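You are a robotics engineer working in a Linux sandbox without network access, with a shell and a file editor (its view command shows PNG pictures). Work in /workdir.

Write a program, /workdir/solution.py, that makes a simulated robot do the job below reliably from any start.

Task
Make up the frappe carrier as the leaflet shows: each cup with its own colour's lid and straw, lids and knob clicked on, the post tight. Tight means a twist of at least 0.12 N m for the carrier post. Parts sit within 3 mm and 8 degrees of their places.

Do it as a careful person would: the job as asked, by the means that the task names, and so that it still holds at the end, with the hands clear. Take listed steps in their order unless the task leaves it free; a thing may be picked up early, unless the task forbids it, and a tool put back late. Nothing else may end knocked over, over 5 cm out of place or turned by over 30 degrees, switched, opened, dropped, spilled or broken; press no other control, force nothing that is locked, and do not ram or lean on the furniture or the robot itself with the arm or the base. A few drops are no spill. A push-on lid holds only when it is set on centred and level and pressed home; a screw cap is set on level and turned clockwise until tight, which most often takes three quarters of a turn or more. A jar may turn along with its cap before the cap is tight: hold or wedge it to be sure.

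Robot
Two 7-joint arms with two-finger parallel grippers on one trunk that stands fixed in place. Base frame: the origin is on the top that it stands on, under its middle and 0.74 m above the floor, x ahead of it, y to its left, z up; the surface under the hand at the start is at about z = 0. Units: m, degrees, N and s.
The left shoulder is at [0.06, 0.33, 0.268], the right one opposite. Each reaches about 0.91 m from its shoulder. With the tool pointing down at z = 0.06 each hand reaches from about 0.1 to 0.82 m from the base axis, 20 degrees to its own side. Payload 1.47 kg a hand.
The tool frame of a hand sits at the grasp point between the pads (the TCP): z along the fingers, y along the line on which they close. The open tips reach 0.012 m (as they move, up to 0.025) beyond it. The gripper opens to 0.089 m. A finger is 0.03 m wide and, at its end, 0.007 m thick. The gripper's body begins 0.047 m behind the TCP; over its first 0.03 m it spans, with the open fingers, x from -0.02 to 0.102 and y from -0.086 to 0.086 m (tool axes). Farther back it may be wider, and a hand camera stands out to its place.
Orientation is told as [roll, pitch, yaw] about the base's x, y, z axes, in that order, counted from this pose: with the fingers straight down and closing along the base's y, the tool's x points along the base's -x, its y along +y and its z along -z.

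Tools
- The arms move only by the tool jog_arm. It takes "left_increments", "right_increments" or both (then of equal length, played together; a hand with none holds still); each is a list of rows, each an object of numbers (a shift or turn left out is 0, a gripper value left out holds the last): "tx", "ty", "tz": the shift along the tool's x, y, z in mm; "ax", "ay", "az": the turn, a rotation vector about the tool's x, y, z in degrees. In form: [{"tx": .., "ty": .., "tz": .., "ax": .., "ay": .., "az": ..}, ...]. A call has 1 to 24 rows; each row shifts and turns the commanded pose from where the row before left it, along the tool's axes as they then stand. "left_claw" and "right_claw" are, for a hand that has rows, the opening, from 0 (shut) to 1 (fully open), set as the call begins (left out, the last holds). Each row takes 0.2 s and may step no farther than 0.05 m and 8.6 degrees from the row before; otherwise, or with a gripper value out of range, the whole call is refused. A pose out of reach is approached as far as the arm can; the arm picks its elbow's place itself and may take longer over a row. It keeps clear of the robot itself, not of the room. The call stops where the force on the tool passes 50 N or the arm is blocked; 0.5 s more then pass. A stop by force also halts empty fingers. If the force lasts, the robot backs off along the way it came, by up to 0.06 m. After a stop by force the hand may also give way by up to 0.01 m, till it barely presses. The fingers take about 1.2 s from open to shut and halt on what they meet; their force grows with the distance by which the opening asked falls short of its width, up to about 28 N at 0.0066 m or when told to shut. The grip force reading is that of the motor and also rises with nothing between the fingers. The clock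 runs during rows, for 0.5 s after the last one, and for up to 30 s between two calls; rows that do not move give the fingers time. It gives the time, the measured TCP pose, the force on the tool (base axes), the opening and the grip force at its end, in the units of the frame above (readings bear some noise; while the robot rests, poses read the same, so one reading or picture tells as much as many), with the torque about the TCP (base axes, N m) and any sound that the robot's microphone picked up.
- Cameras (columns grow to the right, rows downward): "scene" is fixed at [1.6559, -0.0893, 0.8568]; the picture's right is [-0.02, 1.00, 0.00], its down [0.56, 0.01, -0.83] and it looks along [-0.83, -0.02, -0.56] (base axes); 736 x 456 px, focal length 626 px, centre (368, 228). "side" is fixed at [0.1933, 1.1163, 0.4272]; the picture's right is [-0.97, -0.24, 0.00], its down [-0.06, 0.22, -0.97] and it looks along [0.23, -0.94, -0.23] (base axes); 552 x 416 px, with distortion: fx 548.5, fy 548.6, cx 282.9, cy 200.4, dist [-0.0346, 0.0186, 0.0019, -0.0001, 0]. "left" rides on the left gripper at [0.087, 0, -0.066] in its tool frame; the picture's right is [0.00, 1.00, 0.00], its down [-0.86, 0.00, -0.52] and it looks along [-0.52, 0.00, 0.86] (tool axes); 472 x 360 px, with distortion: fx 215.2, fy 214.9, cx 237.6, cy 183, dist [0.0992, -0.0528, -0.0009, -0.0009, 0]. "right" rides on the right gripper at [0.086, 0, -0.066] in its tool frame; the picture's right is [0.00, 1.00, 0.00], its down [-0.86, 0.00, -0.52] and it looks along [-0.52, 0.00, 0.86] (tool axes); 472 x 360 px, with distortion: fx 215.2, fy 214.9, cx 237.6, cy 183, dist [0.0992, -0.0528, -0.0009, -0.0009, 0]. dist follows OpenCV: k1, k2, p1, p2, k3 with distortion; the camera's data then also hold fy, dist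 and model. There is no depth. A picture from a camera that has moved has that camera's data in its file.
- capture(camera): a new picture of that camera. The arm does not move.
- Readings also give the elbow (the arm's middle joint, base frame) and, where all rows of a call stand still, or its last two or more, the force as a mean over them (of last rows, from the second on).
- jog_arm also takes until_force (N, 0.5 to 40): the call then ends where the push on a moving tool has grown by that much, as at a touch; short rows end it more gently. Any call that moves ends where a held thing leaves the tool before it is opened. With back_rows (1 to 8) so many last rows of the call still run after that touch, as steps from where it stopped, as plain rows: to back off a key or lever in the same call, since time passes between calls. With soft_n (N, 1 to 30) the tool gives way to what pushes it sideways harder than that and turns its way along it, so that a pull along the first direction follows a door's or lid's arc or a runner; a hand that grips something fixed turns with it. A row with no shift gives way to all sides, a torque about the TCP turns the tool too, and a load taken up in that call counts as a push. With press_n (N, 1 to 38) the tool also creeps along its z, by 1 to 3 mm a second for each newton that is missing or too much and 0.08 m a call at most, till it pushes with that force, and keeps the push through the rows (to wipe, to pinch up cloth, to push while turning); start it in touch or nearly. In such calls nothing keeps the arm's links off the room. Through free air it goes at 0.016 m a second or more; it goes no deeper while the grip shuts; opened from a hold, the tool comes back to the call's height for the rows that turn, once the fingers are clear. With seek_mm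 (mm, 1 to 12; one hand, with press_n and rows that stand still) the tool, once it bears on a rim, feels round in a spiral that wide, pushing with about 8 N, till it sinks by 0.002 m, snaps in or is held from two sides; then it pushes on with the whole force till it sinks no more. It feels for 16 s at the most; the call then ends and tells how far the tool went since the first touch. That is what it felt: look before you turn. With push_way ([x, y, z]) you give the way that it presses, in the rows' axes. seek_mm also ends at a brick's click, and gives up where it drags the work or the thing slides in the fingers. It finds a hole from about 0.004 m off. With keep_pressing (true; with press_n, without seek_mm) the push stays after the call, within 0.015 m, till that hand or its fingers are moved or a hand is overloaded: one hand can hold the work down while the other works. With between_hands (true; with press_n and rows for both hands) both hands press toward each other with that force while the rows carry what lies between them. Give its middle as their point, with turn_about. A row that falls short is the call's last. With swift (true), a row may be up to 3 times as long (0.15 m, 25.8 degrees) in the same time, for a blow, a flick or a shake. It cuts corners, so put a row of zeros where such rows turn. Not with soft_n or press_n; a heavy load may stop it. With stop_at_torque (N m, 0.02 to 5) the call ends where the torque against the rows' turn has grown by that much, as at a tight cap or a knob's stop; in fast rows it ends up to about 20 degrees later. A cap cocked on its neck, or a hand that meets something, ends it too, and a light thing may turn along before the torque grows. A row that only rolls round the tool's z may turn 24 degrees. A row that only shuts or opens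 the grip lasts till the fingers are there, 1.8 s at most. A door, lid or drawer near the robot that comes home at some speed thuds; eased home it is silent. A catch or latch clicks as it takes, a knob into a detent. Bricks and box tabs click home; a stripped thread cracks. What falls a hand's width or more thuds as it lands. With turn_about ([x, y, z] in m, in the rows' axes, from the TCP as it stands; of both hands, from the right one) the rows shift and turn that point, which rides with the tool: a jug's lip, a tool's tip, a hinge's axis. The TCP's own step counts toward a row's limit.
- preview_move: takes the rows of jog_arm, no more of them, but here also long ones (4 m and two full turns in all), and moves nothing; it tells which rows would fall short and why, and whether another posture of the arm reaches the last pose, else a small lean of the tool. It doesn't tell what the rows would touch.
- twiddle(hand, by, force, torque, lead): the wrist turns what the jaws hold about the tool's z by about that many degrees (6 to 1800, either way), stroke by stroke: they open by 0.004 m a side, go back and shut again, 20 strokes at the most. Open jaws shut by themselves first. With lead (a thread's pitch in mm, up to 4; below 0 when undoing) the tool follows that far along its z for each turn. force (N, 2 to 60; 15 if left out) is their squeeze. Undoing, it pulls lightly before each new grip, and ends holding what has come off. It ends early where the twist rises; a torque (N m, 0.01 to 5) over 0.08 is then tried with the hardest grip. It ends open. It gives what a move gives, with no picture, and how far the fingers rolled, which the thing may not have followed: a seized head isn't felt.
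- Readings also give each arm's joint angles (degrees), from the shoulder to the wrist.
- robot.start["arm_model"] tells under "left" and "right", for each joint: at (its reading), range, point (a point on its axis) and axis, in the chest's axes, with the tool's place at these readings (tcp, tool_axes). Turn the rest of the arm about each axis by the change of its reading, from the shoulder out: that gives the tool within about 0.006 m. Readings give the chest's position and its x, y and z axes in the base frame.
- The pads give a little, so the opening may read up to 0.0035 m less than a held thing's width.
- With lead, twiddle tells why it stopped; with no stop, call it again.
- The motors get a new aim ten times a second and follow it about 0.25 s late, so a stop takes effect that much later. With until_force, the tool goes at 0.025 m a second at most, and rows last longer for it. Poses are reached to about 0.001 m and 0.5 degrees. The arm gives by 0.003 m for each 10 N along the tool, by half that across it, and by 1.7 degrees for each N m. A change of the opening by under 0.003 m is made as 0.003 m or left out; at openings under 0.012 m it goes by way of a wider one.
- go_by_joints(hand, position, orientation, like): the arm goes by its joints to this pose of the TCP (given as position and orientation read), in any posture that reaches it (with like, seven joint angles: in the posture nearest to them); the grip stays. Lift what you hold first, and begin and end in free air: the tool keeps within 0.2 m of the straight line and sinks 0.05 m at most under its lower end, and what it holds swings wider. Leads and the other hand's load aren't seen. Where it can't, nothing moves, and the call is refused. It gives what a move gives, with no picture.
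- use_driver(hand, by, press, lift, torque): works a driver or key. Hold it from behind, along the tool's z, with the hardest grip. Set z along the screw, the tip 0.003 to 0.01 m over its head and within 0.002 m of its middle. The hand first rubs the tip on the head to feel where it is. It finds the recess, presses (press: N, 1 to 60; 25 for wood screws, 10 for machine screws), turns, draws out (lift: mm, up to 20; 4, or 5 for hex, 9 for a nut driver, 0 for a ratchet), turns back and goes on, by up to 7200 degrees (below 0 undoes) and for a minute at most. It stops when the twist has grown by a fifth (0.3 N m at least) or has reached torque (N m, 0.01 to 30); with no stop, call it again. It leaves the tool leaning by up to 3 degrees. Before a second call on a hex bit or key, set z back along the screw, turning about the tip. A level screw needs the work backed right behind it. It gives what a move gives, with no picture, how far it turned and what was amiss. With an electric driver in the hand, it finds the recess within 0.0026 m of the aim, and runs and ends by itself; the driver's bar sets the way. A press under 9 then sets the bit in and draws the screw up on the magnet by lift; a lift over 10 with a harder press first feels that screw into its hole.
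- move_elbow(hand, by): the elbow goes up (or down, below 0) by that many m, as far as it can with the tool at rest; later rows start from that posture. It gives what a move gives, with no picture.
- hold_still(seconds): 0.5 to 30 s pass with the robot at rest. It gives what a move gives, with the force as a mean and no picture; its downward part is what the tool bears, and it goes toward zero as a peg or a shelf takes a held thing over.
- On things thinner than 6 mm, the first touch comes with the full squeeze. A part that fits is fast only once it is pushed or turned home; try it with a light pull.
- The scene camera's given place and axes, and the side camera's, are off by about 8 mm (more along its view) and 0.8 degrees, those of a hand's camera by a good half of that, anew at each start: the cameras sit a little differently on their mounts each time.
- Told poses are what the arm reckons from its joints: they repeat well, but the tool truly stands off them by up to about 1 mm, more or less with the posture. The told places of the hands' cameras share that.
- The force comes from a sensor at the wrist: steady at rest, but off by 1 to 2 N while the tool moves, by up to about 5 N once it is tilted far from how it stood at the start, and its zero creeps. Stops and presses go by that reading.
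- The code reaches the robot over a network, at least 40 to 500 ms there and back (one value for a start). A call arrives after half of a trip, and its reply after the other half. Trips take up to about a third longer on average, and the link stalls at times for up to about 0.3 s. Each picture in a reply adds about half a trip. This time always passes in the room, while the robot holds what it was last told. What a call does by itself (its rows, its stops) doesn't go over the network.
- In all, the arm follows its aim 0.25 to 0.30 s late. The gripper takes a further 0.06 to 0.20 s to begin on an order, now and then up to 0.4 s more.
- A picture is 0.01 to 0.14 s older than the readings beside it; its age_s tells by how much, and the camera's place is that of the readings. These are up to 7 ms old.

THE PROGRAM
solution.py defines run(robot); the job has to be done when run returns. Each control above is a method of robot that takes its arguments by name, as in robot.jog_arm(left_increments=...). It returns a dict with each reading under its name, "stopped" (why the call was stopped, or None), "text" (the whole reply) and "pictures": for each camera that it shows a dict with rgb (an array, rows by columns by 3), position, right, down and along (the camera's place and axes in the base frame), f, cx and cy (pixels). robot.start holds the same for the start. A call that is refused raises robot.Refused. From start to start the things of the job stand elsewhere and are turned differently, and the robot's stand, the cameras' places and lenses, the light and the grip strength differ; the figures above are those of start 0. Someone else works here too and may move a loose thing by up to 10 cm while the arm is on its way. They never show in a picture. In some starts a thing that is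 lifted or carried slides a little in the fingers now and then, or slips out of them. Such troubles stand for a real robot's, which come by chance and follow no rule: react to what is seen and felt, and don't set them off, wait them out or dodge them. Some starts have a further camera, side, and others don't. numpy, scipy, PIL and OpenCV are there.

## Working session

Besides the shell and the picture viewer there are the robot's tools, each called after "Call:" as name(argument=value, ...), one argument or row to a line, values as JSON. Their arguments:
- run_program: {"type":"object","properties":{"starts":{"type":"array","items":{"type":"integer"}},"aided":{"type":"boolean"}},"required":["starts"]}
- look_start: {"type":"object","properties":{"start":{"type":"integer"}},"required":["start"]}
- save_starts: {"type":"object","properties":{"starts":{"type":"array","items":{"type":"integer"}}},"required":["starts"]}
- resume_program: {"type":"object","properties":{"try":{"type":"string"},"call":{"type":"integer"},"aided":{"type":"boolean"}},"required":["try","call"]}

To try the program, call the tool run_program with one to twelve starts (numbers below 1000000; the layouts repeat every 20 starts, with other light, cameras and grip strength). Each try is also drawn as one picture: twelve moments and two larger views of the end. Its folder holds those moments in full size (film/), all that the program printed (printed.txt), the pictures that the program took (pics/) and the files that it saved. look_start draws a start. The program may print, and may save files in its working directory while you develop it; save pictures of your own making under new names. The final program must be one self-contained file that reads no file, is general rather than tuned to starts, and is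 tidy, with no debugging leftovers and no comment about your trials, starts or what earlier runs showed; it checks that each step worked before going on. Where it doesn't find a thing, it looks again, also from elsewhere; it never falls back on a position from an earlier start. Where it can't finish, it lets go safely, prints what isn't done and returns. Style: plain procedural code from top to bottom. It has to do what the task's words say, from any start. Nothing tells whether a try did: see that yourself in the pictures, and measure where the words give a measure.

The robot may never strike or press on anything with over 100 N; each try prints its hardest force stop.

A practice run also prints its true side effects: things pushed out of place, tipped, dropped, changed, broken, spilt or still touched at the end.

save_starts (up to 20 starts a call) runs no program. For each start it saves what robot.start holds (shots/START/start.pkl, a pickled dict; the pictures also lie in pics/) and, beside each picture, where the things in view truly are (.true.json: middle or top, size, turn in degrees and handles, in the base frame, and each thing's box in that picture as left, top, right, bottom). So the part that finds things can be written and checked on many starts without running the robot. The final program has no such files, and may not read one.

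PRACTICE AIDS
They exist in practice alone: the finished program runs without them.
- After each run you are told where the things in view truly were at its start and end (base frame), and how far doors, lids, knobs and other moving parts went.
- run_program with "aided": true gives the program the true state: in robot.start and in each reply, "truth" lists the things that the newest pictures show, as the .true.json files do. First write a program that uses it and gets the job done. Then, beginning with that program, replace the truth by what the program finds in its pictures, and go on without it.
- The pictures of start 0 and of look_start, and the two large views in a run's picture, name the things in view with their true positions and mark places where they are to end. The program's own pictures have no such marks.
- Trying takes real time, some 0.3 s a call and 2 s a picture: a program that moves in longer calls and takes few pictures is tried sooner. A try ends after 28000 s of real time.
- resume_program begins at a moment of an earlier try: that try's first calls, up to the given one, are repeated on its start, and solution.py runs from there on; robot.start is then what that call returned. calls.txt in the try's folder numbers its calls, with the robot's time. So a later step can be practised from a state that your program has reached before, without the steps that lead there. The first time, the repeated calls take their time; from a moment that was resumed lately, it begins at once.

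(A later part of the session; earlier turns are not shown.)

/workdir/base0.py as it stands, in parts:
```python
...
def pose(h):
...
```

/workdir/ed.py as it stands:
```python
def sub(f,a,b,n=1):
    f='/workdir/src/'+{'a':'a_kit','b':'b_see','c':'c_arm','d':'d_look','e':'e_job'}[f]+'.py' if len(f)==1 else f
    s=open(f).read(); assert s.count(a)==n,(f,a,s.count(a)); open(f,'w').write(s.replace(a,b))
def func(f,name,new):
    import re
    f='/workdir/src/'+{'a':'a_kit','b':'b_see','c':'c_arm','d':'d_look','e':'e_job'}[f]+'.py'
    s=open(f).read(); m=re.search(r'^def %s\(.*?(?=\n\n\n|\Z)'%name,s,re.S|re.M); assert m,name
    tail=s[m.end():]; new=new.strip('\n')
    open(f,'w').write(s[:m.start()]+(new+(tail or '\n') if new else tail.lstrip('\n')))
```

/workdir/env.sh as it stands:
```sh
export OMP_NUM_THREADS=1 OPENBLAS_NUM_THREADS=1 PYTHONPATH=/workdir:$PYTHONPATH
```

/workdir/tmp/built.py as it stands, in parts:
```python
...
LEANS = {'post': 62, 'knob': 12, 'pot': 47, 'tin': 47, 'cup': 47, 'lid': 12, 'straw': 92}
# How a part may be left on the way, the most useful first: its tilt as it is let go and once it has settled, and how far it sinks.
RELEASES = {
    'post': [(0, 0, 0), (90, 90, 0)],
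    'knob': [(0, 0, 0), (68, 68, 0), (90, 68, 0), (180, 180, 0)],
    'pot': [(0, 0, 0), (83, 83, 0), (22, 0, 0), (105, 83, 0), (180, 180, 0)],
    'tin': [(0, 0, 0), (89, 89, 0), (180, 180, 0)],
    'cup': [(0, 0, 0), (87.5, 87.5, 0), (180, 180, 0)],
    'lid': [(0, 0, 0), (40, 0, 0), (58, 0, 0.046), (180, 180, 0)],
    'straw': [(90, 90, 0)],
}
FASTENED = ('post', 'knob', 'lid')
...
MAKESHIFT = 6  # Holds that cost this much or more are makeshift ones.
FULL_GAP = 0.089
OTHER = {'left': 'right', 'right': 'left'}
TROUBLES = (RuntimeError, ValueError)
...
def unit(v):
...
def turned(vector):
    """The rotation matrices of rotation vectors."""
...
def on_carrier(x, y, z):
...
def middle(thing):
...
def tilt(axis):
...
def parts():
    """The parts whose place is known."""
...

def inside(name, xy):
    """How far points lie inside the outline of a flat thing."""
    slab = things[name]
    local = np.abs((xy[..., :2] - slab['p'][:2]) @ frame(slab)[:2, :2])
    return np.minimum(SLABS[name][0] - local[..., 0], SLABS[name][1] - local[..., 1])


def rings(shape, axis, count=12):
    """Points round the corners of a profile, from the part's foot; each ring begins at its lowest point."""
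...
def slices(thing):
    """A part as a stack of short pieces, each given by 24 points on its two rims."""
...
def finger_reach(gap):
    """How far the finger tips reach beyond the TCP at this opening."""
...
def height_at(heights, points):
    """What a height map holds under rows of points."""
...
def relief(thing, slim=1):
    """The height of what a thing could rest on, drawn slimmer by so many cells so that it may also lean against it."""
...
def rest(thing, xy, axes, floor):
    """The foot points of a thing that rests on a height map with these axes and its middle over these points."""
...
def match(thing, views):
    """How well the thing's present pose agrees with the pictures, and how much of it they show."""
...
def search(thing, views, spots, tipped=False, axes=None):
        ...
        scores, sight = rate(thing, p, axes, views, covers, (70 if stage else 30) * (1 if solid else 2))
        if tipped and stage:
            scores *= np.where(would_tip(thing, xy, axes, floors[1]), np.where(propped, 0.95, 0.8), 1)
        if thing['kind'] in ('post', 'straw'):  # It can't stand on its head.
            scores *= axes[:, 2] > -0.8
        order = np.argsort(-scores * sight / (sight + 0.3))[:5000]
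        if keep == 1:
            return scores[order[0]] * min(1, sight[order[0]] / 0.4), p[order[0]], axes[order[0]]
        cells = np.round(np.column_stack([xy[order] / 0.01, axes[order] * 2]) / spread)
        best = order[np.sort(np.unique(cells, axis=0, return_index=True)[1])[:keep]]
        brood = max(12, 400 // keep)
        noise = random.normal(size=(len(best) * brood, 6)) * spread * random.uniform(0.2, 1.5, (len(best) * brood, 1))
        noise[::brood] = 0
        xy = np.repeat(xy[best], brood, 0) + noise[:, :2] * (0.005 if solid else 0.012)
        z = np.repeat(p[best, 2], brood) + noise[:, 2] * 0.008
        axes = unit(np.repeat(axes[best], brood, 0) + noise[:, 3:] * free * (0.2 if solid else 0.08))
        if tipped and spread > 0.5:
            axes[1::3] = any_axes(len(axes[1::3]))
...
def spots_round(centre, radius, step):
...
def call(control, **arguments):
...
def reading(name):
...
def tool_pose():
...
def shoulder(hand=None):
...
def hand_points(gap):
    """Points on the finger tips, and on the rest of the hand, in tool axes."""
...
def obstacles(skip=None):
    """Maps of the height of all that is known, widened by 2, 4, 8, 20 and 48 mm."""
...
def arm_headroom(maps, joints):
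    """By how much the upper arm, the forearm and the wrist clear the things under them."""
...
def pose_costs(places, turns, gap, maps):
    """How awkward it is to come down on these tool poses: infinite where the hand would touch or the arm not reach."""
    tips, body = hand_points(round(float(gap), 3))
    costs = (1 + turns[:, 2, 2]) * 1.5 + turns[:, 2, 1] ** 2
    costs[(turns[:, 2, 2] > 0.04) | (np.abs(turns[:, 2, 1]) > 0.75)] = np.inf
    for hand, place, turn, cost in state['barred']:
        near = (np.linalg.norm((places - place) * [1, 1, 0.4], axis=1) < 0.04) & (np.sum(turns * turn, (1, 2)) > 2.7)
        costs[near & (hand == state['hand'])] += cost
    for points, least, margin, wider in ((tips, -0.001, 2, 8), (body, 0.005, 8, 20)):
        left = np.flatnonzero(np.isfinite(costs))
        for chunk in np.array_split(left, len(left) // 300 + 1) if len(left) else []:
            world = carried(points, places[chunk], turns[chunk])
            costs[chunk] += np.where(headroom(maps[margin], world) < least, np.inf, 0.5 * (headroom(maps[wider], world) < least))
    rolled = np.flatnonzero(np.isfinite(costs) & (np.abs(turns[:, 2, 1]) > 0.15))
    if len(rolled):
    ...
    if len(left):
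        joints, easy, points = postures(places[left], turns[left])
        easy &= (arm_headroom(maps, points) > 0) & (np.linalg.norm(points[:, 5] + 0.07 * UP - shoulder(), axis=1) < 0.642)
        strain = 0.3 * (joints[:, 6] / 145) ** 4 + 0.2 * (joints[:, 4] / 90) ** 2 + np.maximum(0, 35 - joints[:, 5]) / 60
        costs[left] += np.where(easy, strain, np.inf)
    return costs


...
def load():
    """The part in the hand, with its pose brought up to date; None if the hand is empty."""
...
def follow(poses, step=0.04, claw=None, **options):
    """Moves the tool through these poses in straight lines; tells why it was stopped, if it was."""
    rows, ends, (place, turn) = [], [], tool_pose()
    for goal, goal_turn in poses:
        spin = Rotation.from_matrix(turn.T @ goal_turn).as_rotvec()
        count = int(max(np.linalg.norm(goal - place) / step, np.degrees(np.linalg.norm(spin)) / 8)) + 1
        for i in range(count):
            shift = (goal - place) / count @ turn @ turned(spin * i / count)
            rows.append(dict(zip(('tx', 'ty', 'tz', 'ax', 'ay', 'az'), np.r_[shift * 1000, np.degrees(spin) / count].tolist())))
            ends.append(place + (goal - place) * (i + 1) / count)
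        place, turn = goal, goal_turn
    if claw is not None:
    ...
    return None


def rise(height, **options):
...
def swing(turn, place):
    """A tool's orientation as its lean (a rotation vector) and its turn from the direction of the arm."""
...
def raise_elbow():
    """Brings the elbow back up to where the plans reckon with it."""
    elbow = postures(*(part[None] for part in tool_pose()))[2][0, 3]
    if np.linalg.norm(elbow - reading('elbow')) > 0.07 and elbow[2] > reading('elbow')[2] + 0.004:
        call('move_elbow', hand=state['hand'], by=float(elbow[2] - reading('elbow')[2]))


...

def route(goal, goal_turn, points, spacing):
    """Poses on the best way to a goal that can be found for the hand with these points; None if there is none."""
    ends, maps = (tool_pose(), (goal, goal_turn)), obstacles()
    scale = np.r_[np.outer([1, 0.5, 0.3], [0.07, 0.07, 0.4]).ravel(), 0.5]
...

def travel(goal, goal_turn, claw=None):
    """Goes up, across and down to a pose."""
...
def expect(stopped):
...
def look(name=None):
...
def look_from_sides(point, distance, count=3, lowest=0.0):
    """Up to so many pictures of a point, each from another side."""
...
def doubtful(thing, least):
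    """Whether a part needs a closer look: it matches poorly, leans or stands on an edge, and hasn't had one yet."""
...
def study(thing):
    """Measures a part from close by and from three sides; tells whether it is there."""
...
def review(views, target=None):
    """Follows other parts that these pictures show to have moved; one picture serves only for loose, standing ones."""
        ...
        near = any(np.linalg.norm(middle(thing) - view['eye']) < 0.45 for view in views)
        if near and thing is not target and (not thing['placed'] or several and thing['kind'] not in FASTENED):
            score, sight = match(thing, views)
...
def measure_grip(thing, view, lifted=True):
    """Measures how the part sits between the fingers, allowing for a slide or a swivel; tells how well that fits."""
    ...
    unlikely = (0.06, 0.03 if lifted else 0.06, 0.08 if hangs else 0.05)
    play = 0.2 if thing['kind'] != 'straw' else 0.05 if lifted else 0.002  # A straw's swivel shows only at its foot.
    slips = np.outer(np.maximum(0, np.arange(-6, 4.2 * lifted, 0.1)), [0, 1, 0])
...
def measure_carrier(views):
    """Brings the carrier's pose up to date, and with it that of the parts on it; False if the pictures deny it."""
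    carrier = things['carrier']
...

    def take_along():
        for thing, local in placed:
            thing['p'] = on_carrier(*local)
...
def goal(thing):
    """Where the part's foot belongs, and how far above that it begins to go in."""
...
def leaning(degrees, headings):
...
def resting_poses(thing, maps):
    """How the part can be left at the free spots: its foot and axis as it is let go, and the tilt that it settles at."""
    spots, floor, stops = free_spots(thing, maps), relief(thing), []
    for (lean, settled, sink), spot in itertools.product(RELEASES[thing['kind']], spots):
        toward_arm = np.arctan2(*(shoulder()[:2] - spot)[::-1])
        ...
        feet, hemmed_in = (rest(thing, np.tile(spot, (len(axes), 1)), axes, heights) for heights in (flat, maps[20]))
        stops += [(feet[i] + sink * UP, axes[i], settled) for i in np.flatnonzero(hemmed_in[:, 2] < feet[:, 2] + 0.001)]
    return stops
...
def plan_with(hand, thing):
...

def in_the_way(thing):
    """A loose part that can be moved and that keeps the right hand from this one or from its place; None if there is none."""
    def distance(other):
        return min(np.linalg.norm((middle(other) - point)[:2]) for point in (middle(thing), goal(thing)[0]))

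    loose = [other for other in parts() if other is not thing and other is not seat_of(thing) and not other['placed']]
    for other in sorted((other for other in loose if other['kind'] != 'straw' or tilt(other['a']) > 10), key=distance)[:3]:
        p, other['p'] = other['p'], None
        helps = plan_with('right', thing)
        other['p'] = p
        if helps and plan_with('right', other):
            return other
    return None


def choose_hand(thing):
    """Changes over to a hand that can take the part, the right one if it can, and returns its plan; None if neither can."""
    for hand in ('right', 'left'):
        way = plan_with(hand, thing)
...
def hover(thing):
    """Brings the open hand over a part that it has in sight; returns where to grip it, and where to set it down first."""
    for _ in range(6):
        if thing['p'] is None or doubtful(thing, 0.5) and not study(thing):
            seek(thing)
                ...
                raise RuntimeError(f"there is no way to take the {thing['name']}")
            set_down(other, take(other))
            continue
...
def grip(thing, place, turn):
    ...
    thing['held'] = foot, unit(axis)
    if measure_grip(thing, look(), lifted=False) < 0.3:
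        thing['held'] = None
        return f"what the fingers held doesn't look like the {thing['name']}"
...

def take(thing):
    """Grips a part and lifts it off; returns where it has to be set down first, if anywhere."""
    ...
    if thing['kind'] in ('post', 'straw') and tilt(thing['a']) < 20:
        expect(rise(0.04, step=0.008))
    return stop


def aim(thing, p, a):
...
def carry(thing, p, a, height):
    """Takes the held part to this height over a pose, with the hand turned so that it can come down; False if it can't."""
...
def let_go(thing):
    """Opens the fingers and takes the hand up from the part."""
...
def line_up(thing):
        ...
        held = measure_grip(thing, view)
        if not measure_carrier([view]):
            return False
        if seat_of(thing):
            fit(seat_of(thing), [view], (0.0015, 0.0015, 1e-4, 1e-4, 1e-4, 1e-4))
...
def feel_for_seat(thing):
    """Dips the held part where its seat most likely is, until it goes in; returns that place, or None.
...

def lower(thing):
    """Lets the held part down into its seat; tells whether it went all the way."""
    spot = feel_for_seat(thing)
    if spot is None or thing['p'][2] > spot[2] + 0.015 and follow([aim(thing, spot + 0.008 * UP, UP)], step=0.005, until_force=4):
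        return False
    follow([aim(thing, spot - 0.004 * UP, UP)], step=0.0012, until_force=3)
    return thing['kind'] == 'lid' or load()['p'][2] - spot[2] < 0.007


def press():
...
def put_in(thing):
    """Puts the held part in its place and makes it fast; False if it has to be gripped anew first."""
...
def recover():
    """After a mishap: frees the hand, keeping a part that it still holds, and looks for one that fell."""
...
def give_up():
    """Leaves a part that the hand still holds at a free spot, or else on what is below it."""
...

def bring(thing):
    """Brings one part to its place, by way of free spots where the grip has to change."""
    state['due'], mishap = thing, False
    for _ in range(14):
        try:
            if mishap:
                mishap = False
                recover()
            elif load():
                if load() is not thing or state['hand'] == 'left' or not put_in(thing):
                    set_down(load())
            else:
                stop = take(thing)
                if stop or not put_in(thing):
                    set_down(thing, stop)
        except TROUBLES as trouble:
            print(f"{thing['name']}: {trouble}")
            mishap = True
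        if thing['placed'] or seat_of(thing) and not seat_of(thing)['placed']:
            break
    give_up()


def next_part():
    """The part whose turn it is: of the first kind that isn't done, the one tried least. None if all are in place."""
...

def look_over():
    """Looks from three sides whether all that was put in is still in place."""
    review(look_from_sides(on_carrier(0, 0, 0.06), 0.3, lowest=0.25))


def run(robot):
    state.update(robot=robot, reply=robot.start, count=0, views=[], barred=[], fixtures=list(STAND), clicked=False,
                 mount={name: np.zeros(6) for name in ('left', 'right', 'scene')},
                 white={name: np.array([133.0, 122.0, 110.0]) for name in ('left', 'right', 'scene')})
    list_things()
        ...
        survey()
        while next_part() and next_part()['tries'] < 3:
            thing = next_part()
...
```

```bash
cd /workdir; . ./env.sh; cp -r src tmp/src_ctx10; python3 - <<'E'
from ed import *
# releases without the sink column
sub('a', """# How a part may be left on the way, the most useful first: its tilt as it is let go and once it has settled, and how far it sinks.
RELEASES = {
    'post': [(0, 0, 0), (90, 90, 0)],
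    'knob': [(0, 0, 0), (68, 68, 0), (90, 68, 0), (180, 180, 0)],
    'pot': [(0, 0, 0), (83, 83, 0), (22, 0, 0), (105, 83, 0), (180, 180, 0)],
    'tin': [(0, 0, 0), (89, 89, 0), (180, 180, 0)],
    'cup': [(0, 0, 0), (87.5, 87.5, 0), (180, 180, 0)],
    'lid': [(0, 0, 0), (40, 0, 0), (58, 0, 0.046), (180, 180, 0)],
    'straw': [(90, 90, 0)],
}""", """# How a part may be left on the way, the most useful first: its tilt as it touches down, and once it has settled.
RELEASES = {
    'post': [(0, 0), (90, 90)],
    'knob': [(0, 0), (68, 68), (90, 68), (180, 180)],
    'pot': [(0, 0), (83, 83), (22, 0), (105, 83), (180, 180)],
    'tin': [(0, 0), (89, 89), (180, 180)],
    'cup': [(0, 0), (87.5, 87.5), (180, 180)],
    'lid': [(0, 0), (40, 0), (80, 0), (92, 0), (180, 180)],
    'straw': [(90, 90)],
}""")
sub('e', "for (lean, settled, sink), spot in", "for (lean, settled), spot in")
sub('e', "stops += [(feet[i] + sink * UP, axes[i], settled)", "stops += [(feet[i], axes[i], settled)")
sub('a', "FULL_GAP = 0.089\n", "TRIES = 4  # How often the work on one part is begun anew.\nFULL_GAP = 0.089\n")
sub('a', '''def inside(name, xy):''', '''def is_fast(thing):
    """Whether a part is in its place and fastened, or has its lid on."""
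    return thing['placed'] and (thing['kind'] in FASTENED or thing['kind'] == 'cup' and things[thing['colour'] + ' lid']['placed'])


def inside(name, xy):''')
# review
sub('d', "(not thing['placed'] or several and thing['kind'] not in FASTENED)", "(not thing['placed'] or several and not is_fast(thing))")
sub('d', '''"""Brings the carrier's pose up to date, and with it that of the parts on it; False if the pictures deny it."""''', '''"""Brings the carrier's pose up to date, and with it that of the parts on it."""''')
sub('d', "        take_along()\n    return sight < 0.1 or match(carrier, views)[0] > 0.35", "        take_along()")
sub('d', "    play = 0.2 if thing['kind'] != 'straw' else 0.05 if lifted else 0.002  # A straw's swivel shows only at its foot.", "    play = 0.05 if thing['kind'] == 'straw' else 0.2  # A straw's swivel shows only at its foot.")
sub('e', """        if not measure_carrier([view]):
            return False
""", """        measure_carrier([view])
""")
sub('e', """    for _ in range(6):
        if thing['p'] is None or doubtful(thing, 0.5) and not study(thing):""", """    for attempt in range(6):
        if thing['p'] is None or doubtful(thing, 0.62 if attempt else 0.5) and not study(thing):""")
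sub('e', "    if measure_grip(thing, look(), lifted=False) < 0.3:\n", "    if thing['kind'] != 'straw' and measure_grip(thing, look(), lifted=False) < 0.3:  # The pads would shade a straw's end.\n")
func('e', 'in_the_way', '''def in_the_way(thing):
    """A part that can be moved and that keeps the right hand from this one or from its place; None if there is none.

    If that part is in its place, it has to be put back before this one is due again.
    """
    def distance(other):
        return min(np.linalg.norm((middle(other) - point)[:2]) for point in (middle(thing), goal(thing)[0]) [:2 - other['placed']])

    loose = [other for other in parts() if other is not thing and not is_fast(other) and (other['kind'] != 'straw' or tilt(other['a']) > 10)]
    for other in sorted(sorted(loose, key=distance)[:4], key=lambda other: other['placed']):
        p, other['p'] = other['p'], None
        state['due'] = None if other['placed'] else thing
        helps = plan_with('right', thing)
        other['p'] = p
        if helps and plan_with('right', other):
            return other
    return None
'''.replace(" [:2 - other['placed']]", "[:2 - other['placed']]"))
sub('e', '''def take(thing):''', '''def ease_out(thing):
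    """Shifts the gripped part out from under the rims of what stands beside it, which it would catch on its way up."""
    shifts, points = spots_round(np.zeros(2), 0.012, 0.002), slices(thing).reshape(-1, 3)
    caught = height_at(obstacles()[4], points[:, :2] + shifts[:, None]) > points[:, 2] + 0.035
    shift = shifts[np.argmin(caught.sum(1) + 100 * np.linalg.norm(shifts, axis=1))]
    if np.linalg.norm(shift) > 0.001:
        place, turn = tool_pose()
        follow([(place + np.r_[shift, 0.003], turn)], step=0.002, until_force=3)


def take(thing):''')
sub('e', """        expect(rise(0.04, step=0.008))
    return stop""", """        expect(rise(0.04, step=0.008))
    else:
        ease_out(load())
    return stop""")
func('e', 'set_down', '''def lay_flat(lid):
    """Swings a lid that stands on its rim down about that point, so that it swivels between the pads."""
    (place, turn), pivot = tool_pose(), load()['p'] + GRIPS['lid'][2][0] * lid['a']
    edge, hinge = lid['p'] + rings(SHAPES['lid'], lid['a'])[1, 0], unit(np.cross(lid['a'], UP))
    poses = []
    for share in np.linspace(0.05, 1, 16):
        arm = turned(hinge * np.radians(tilt(lid['a']) - 25) * share) @ (pivot - edge)
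        back = turned(-0.4 * share * swing(turn, place)[:3])
        poses.append((edge + arm + back @ (place - pivot) - 0.0015 * UP, back @ turn))
    follow(poses, until_force=22)


def set_down(thing, stop=None):
    """Leaves the held part at a free spot; a little above it if the fingers reach lower than the part."""
    for short, (p, a, settled) in itertools.product((0, 0.015), ([stop] if stop else []) + resting_poses(thing, obstacles())):
        if carry(thing, p + short * UP, a, 0.025):
            measure_grip(thing, look())
            follow([aim(thing, p + (short + 0.012) * UP, a)], step=0.005, until_force=4)
            follow([aim(thing, p - 0.005 * UP, a)], step=0.0015, until_force=2.5)
            if tilt(a) > settled + 60:
                lay_flat(thing)
            let_go(thing)
            axis = leaning(settled, np.arctan2(a[1], a[0]))
            thing.update(p=rest(thing, middle(thing)[None, :2], axis[None], relief(thing))[0], a=axis, last=p)
            return
    raise RuntimeError(f"there is no free spot for the {thing['name']}")
''')
func('e', 'lower', '''def lower(thing):
    """Lets the held part down into its seat; tells whether it went far enough."""
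    spot = feel_for_seat(thing)
    if spot is None:
        return False
    if thing['kind'] != 'straw' or not follow([aim(thing, spot + 0.008 * UP, UP)], step=0.005, until_force=4):
        follow([aim(thing, spot - 0.004 * UP, UP)], step=0.0012, until_force=3)
    return load()['p'][2] - spot[2] < {'lid': 0.012, 'straw': 0.06}.get(thing['kind'], 0.007)
''')
func('e', 'bring', '''def bring(thing):
    """Brings one part to its place, by way of free spots where the grip has to change."""
    mishap = False
    for _ in range(14):
        state['due'] = thing
        try:
            if mishap:
                mishap = False
                recover()
            else:
                stop = None if load() else take(thing)
                if stop or load() is not thing or state['hand'] == 'left':
                    set_down(load(), stop)
                elif not put_in(thing):
                    set_down(thing)
                    look_over()
        except TROUBLES as trouble:
            print(f"{thing['name']}: {trouble}")
            mishap = True
        if thing['placed'] or not mishap and next_part()['kind'] != thing['kind']:
            break
    give_up()
''')
func('e', 'look_over', '''def look_over():
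    """Looks from three sides whether all that was put in is still in place; what was fastened can't be mended."""
    views = look_from_sides(on_carrier(0, 0, 0.06), 0.3, lowest=0.25)
    review(views)
    for thing in filter(is_fast, parts()):
        score, sight = match(thing, views)
        if sight > 1.5 and score < 0.1:
            thing.update(placed=False, tries=TRIES)
''')
sub('e', "next_part()['tries'] < 3", "next_part()['tries'] < TRIES")
# elbow
sub('c', """        easy &= (arm_headroom(maps, points) > 0) & (np.linalg.norm(points[:, 5] + 0.07 * UP - shoulder(), axis=1) < 0.642)
        strain = 0.3 * (joints[:, 6] / 145) ** 4 + 0.2 * (joints[:, 4] / 90) ** 2 + np.maximum(0, 35 - joints[:, 5]) / 60
        costs[left] += np.where(easy, strain, np.inf)""", """        room = arm_headroom(maps, points)
        easy &= (room > 0) & (np.linalg.norm(points[:, 5] + 0.07 * UP - shoulder(), axis=1) < 0.642)
        strain = 0.3 * (joints[:, 6] / 145) ** 4 + 0.2 * (joints[:, 4] / 90) ** 2 + np.maximum(0, 35 - joints[:, 5]) / 60
        costs[left] += np.where(easy, strain + 15 * np.maximum(0, 0.035 - room), np.inf)""")
sub('c', """    if np.linalg.norm(elbow - reading('elbow')) > 0.07 and elbow[2] > reading('elbow')[2] + 0.004:
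        call('move_elbow', hand=state['hand'], by=float(elbow[2] - reading('elbow')[2]))""", """    sunk = elbow[2] - reading('elbow')[2]
    if sunk > (0.004 if np.linalg.norm(elbow - reading('elbow')) > 0.07 else 0.012):
        call('move_elbow', hand=state['hand'], by=float(sunk))""")
func('c', 'travel', '''def travel(end, end_turn, claw=None):
    """Goes up, across and down to a pose."""
    (place, turn), held = tool_pose(), load()
    points = np.vstack(hand_points(round(float(reading('finger_gap')), 3)) + (hand_points(round(claw, 3)) if claw else ()))
    if held:  # It may slide down, and swivel a little.
        part = slices(held).reshape(-1, 3)
        sag = np.clip(part[:, 2].max() - place[2] + finger_reach(held['width']), 0, 0.03)
        points = np.vstack([points, *((part - sag * UP - place) @ turn @ turned([[0, -0.06, 0], [0, 0.06, 0]]))]).astype(np.float32)
    spacing = 0.024 if held else 0.036
    poses = route(end, end_turn, points, spacing)
    stopped = poses[0][0][2] > place[2] + 0.004 and rise(poses[0][0][2] - place[2], step=spacing) if poses else 'there is no clear way'
    leg = 7 if max(tilt(-turn[:, 2]), tilt(-end_turn[:, 2])) > 22 else 99  # A leaning tool makes the elbow swing out.
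    poses = [*poses[1:], poses[-1], (end, end_turn)] if poses else []
    while poses and not stopped:
        stopped, poses = follow(poses[:leg], step=1.25 * spacing, claw=claw), poses[leg:]
        if not stopped:
            raise_elbow()
    if stopped:
        state['barred'].append((state['hand'], end, end_turn, np.inf))
    expect(stopped)
''')
sub('c', '''def route(goal, goal_turn, points, spacing):
    """Poses on the best way to a goal that can be found for the hand with these points; None if there is none."""
    ends, maps = (tool_pose(), (goal, goal_turn)), obstacles()''', '''def route(end, end_turn, points, spacing):
    """Poses on the best way to a pose that can be found for the hand with these points; None if there is none."""
    ends, maps = (tool_pose(), (end, end_turn)), obstacles()''')
sub('c', '''    for goal, goal_turn in poses:
        spin = Rotation.from_matrix(turn.T @ goal_turn).as_rotvec()
        count = int(max(np.linalg.norm(goal - place) / step, np.degrees(np.linalg.norm(spin)) / 8)) + 1
        for i in range(count):
            shift = (goal - place) / count @ turn @ turned(spin * i / count)''', '''    for end, end_turn in poses:
        spin = Rotation.from_matrix(turn.T @ end_turn).as_rotvec()
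        count = int(max(np.linalg.norm(end - place) / step, np.degrees(np.linalg.norm(spin)) / 8)) + 1
        for i in range(count):
            shift = (end - place) / count @ turn @ turned(spin * i / count)''')
sub('c', '''            ends.append(place + (goal - place) * (i + 1) / count)
        place, turn = goal, goal_turn''', '''            ends.append(place + (end - place) * (i + 1) / count)
        place, turn = end, end_turn''')
sub('b', '''        cells = np.round(np.column_stack([xy[order] / 0.01, axes[order] * 2]) / spread)
        best = order[np.sort(np.unique(cells, axis=0, return_index=True)[1])[:keep]]''', '''        niches = np.round(np.column_stack([xy[order] / 0.01, axes[order] * 2]) / spread)
        best = order[np.sort(np.unique(niches, axis=0, return_index=True)[1])[:keep]]''')
E
python3 tmp/lint.py; cat mk.py; cat tmp/e5.py; ls tmp/e*.py; cat fake.py | head -60
```

```text
unused ['run']
1867 lines; long: 8
import sys; sys.path.insert(0,'/workdir')
import dev
src=dev.build(); compile(src,'x','exec')
if sys.argv[1:]==['final']: open('/workdir/solution.py','w').write(src)
else:
    extra='entry=None; drop=0\n'+(open(sys.argv[1]).read() if sys.argv[1:] else '')
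    open('/workdir/solution.py','w').write("import sys\nsys.path.insert(0,'/workdir')\nimport wrap\nSRC="+repr(src)+"\n"+extra+"def run(robot):\n    wrap.run_logged(robot,SRC,entry,drop)\n")
drop={'lid':0.3,'straw':0.35,'else':0.08,'force':0.35}
tmp/e1.py
tmp/e2.py
tmp/e3.py
tmp/e4.py
tmp/e5.py
tmp/ed1.py
tmp/ed2.py
tmp/ed3.py
tmp/ed4.py
tmp/ed5.py
tmp/el.py
# kinematic stand-in for offline planning tests
from dev import *
class Fake:
    class Refused(Exception): pass
    def __init__(s,n): s.start=start(n)
def setup(M,s):
    import os
    r=Fake(s)
    if os.path.exists(f'/workdir/tmp/su{s}.pkl'):
        th,st=pickle.load(open(f'/workdir/tmp/su{s}.pkl','rb')); M.things.clear(); M.things.update(th); M.state.update(st)
        M.state.update(fixtures=list(M.STAND)); T=truth(s)
        for t in M.things.values():
            if t['kind'] in('straw','tin','knob'):
                q=true_for(M,t,T); t['a']=M.UP; t['p']=np.array(q['centre'])-[0,0,M.size(t)[1]/2]
        P=np.array([t['p'] for t in M.things.values() if t['kind']=='straw'])*[1,1,0]; M.things['rack'].update(p=P.mean(0),a=M.unit(P[1]-P[3]))
    else: load_state(M,f'010_start{s}')
    M.state.update(robot=r,reply=r.start,hand='right',count=0,views=[],barred=[])
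def plan_all(M):
    o=''
    for kind in ('post','knob','pot','tin','cup','lid','straw'):
        for t in [t for t in M.things.values() if t['kind']==kind and not t.get('placed')]:
            o+=f" | {t['name'][0]}{kind}"
            for k in range(5):
                if t['p'] is None: o+=' NONE'; break
                for M.state['hand'] in ('right','left'):
                    w=M.plan(t)
                    if w: break
                if not w: o+=' FAIL'; break
                p,R,w,stop=w
                a=t['a']@R; o+=f" {'L'*(M.state['hand']=='left')}t{M.tilt(-R[:,2]):.0f}/{np.degrees(np.arctan2(-a[0],-a[2])):.0f}"
                if not stop: break
                t['p'],t['a']=stop; o+=f" >{t['p'][:2].round(2)}{M.tilt(t['a']):.0f}"
            t['p'],t['a'],t['placed']=M.goal(t)[0],M.UP,True
    return o
if __name__=='__main__':
    M=load()
    for s in map(int,sys.argv[1:]):
        setup(M,s); t0=time.time()
        if s==13: M.things['leaflet'].update(p=np.array([0.5052,-0.409,0]),a=M.level(2.4392))
        print(s,plan_all(M),round(time.time()-t0),flush=True)
```

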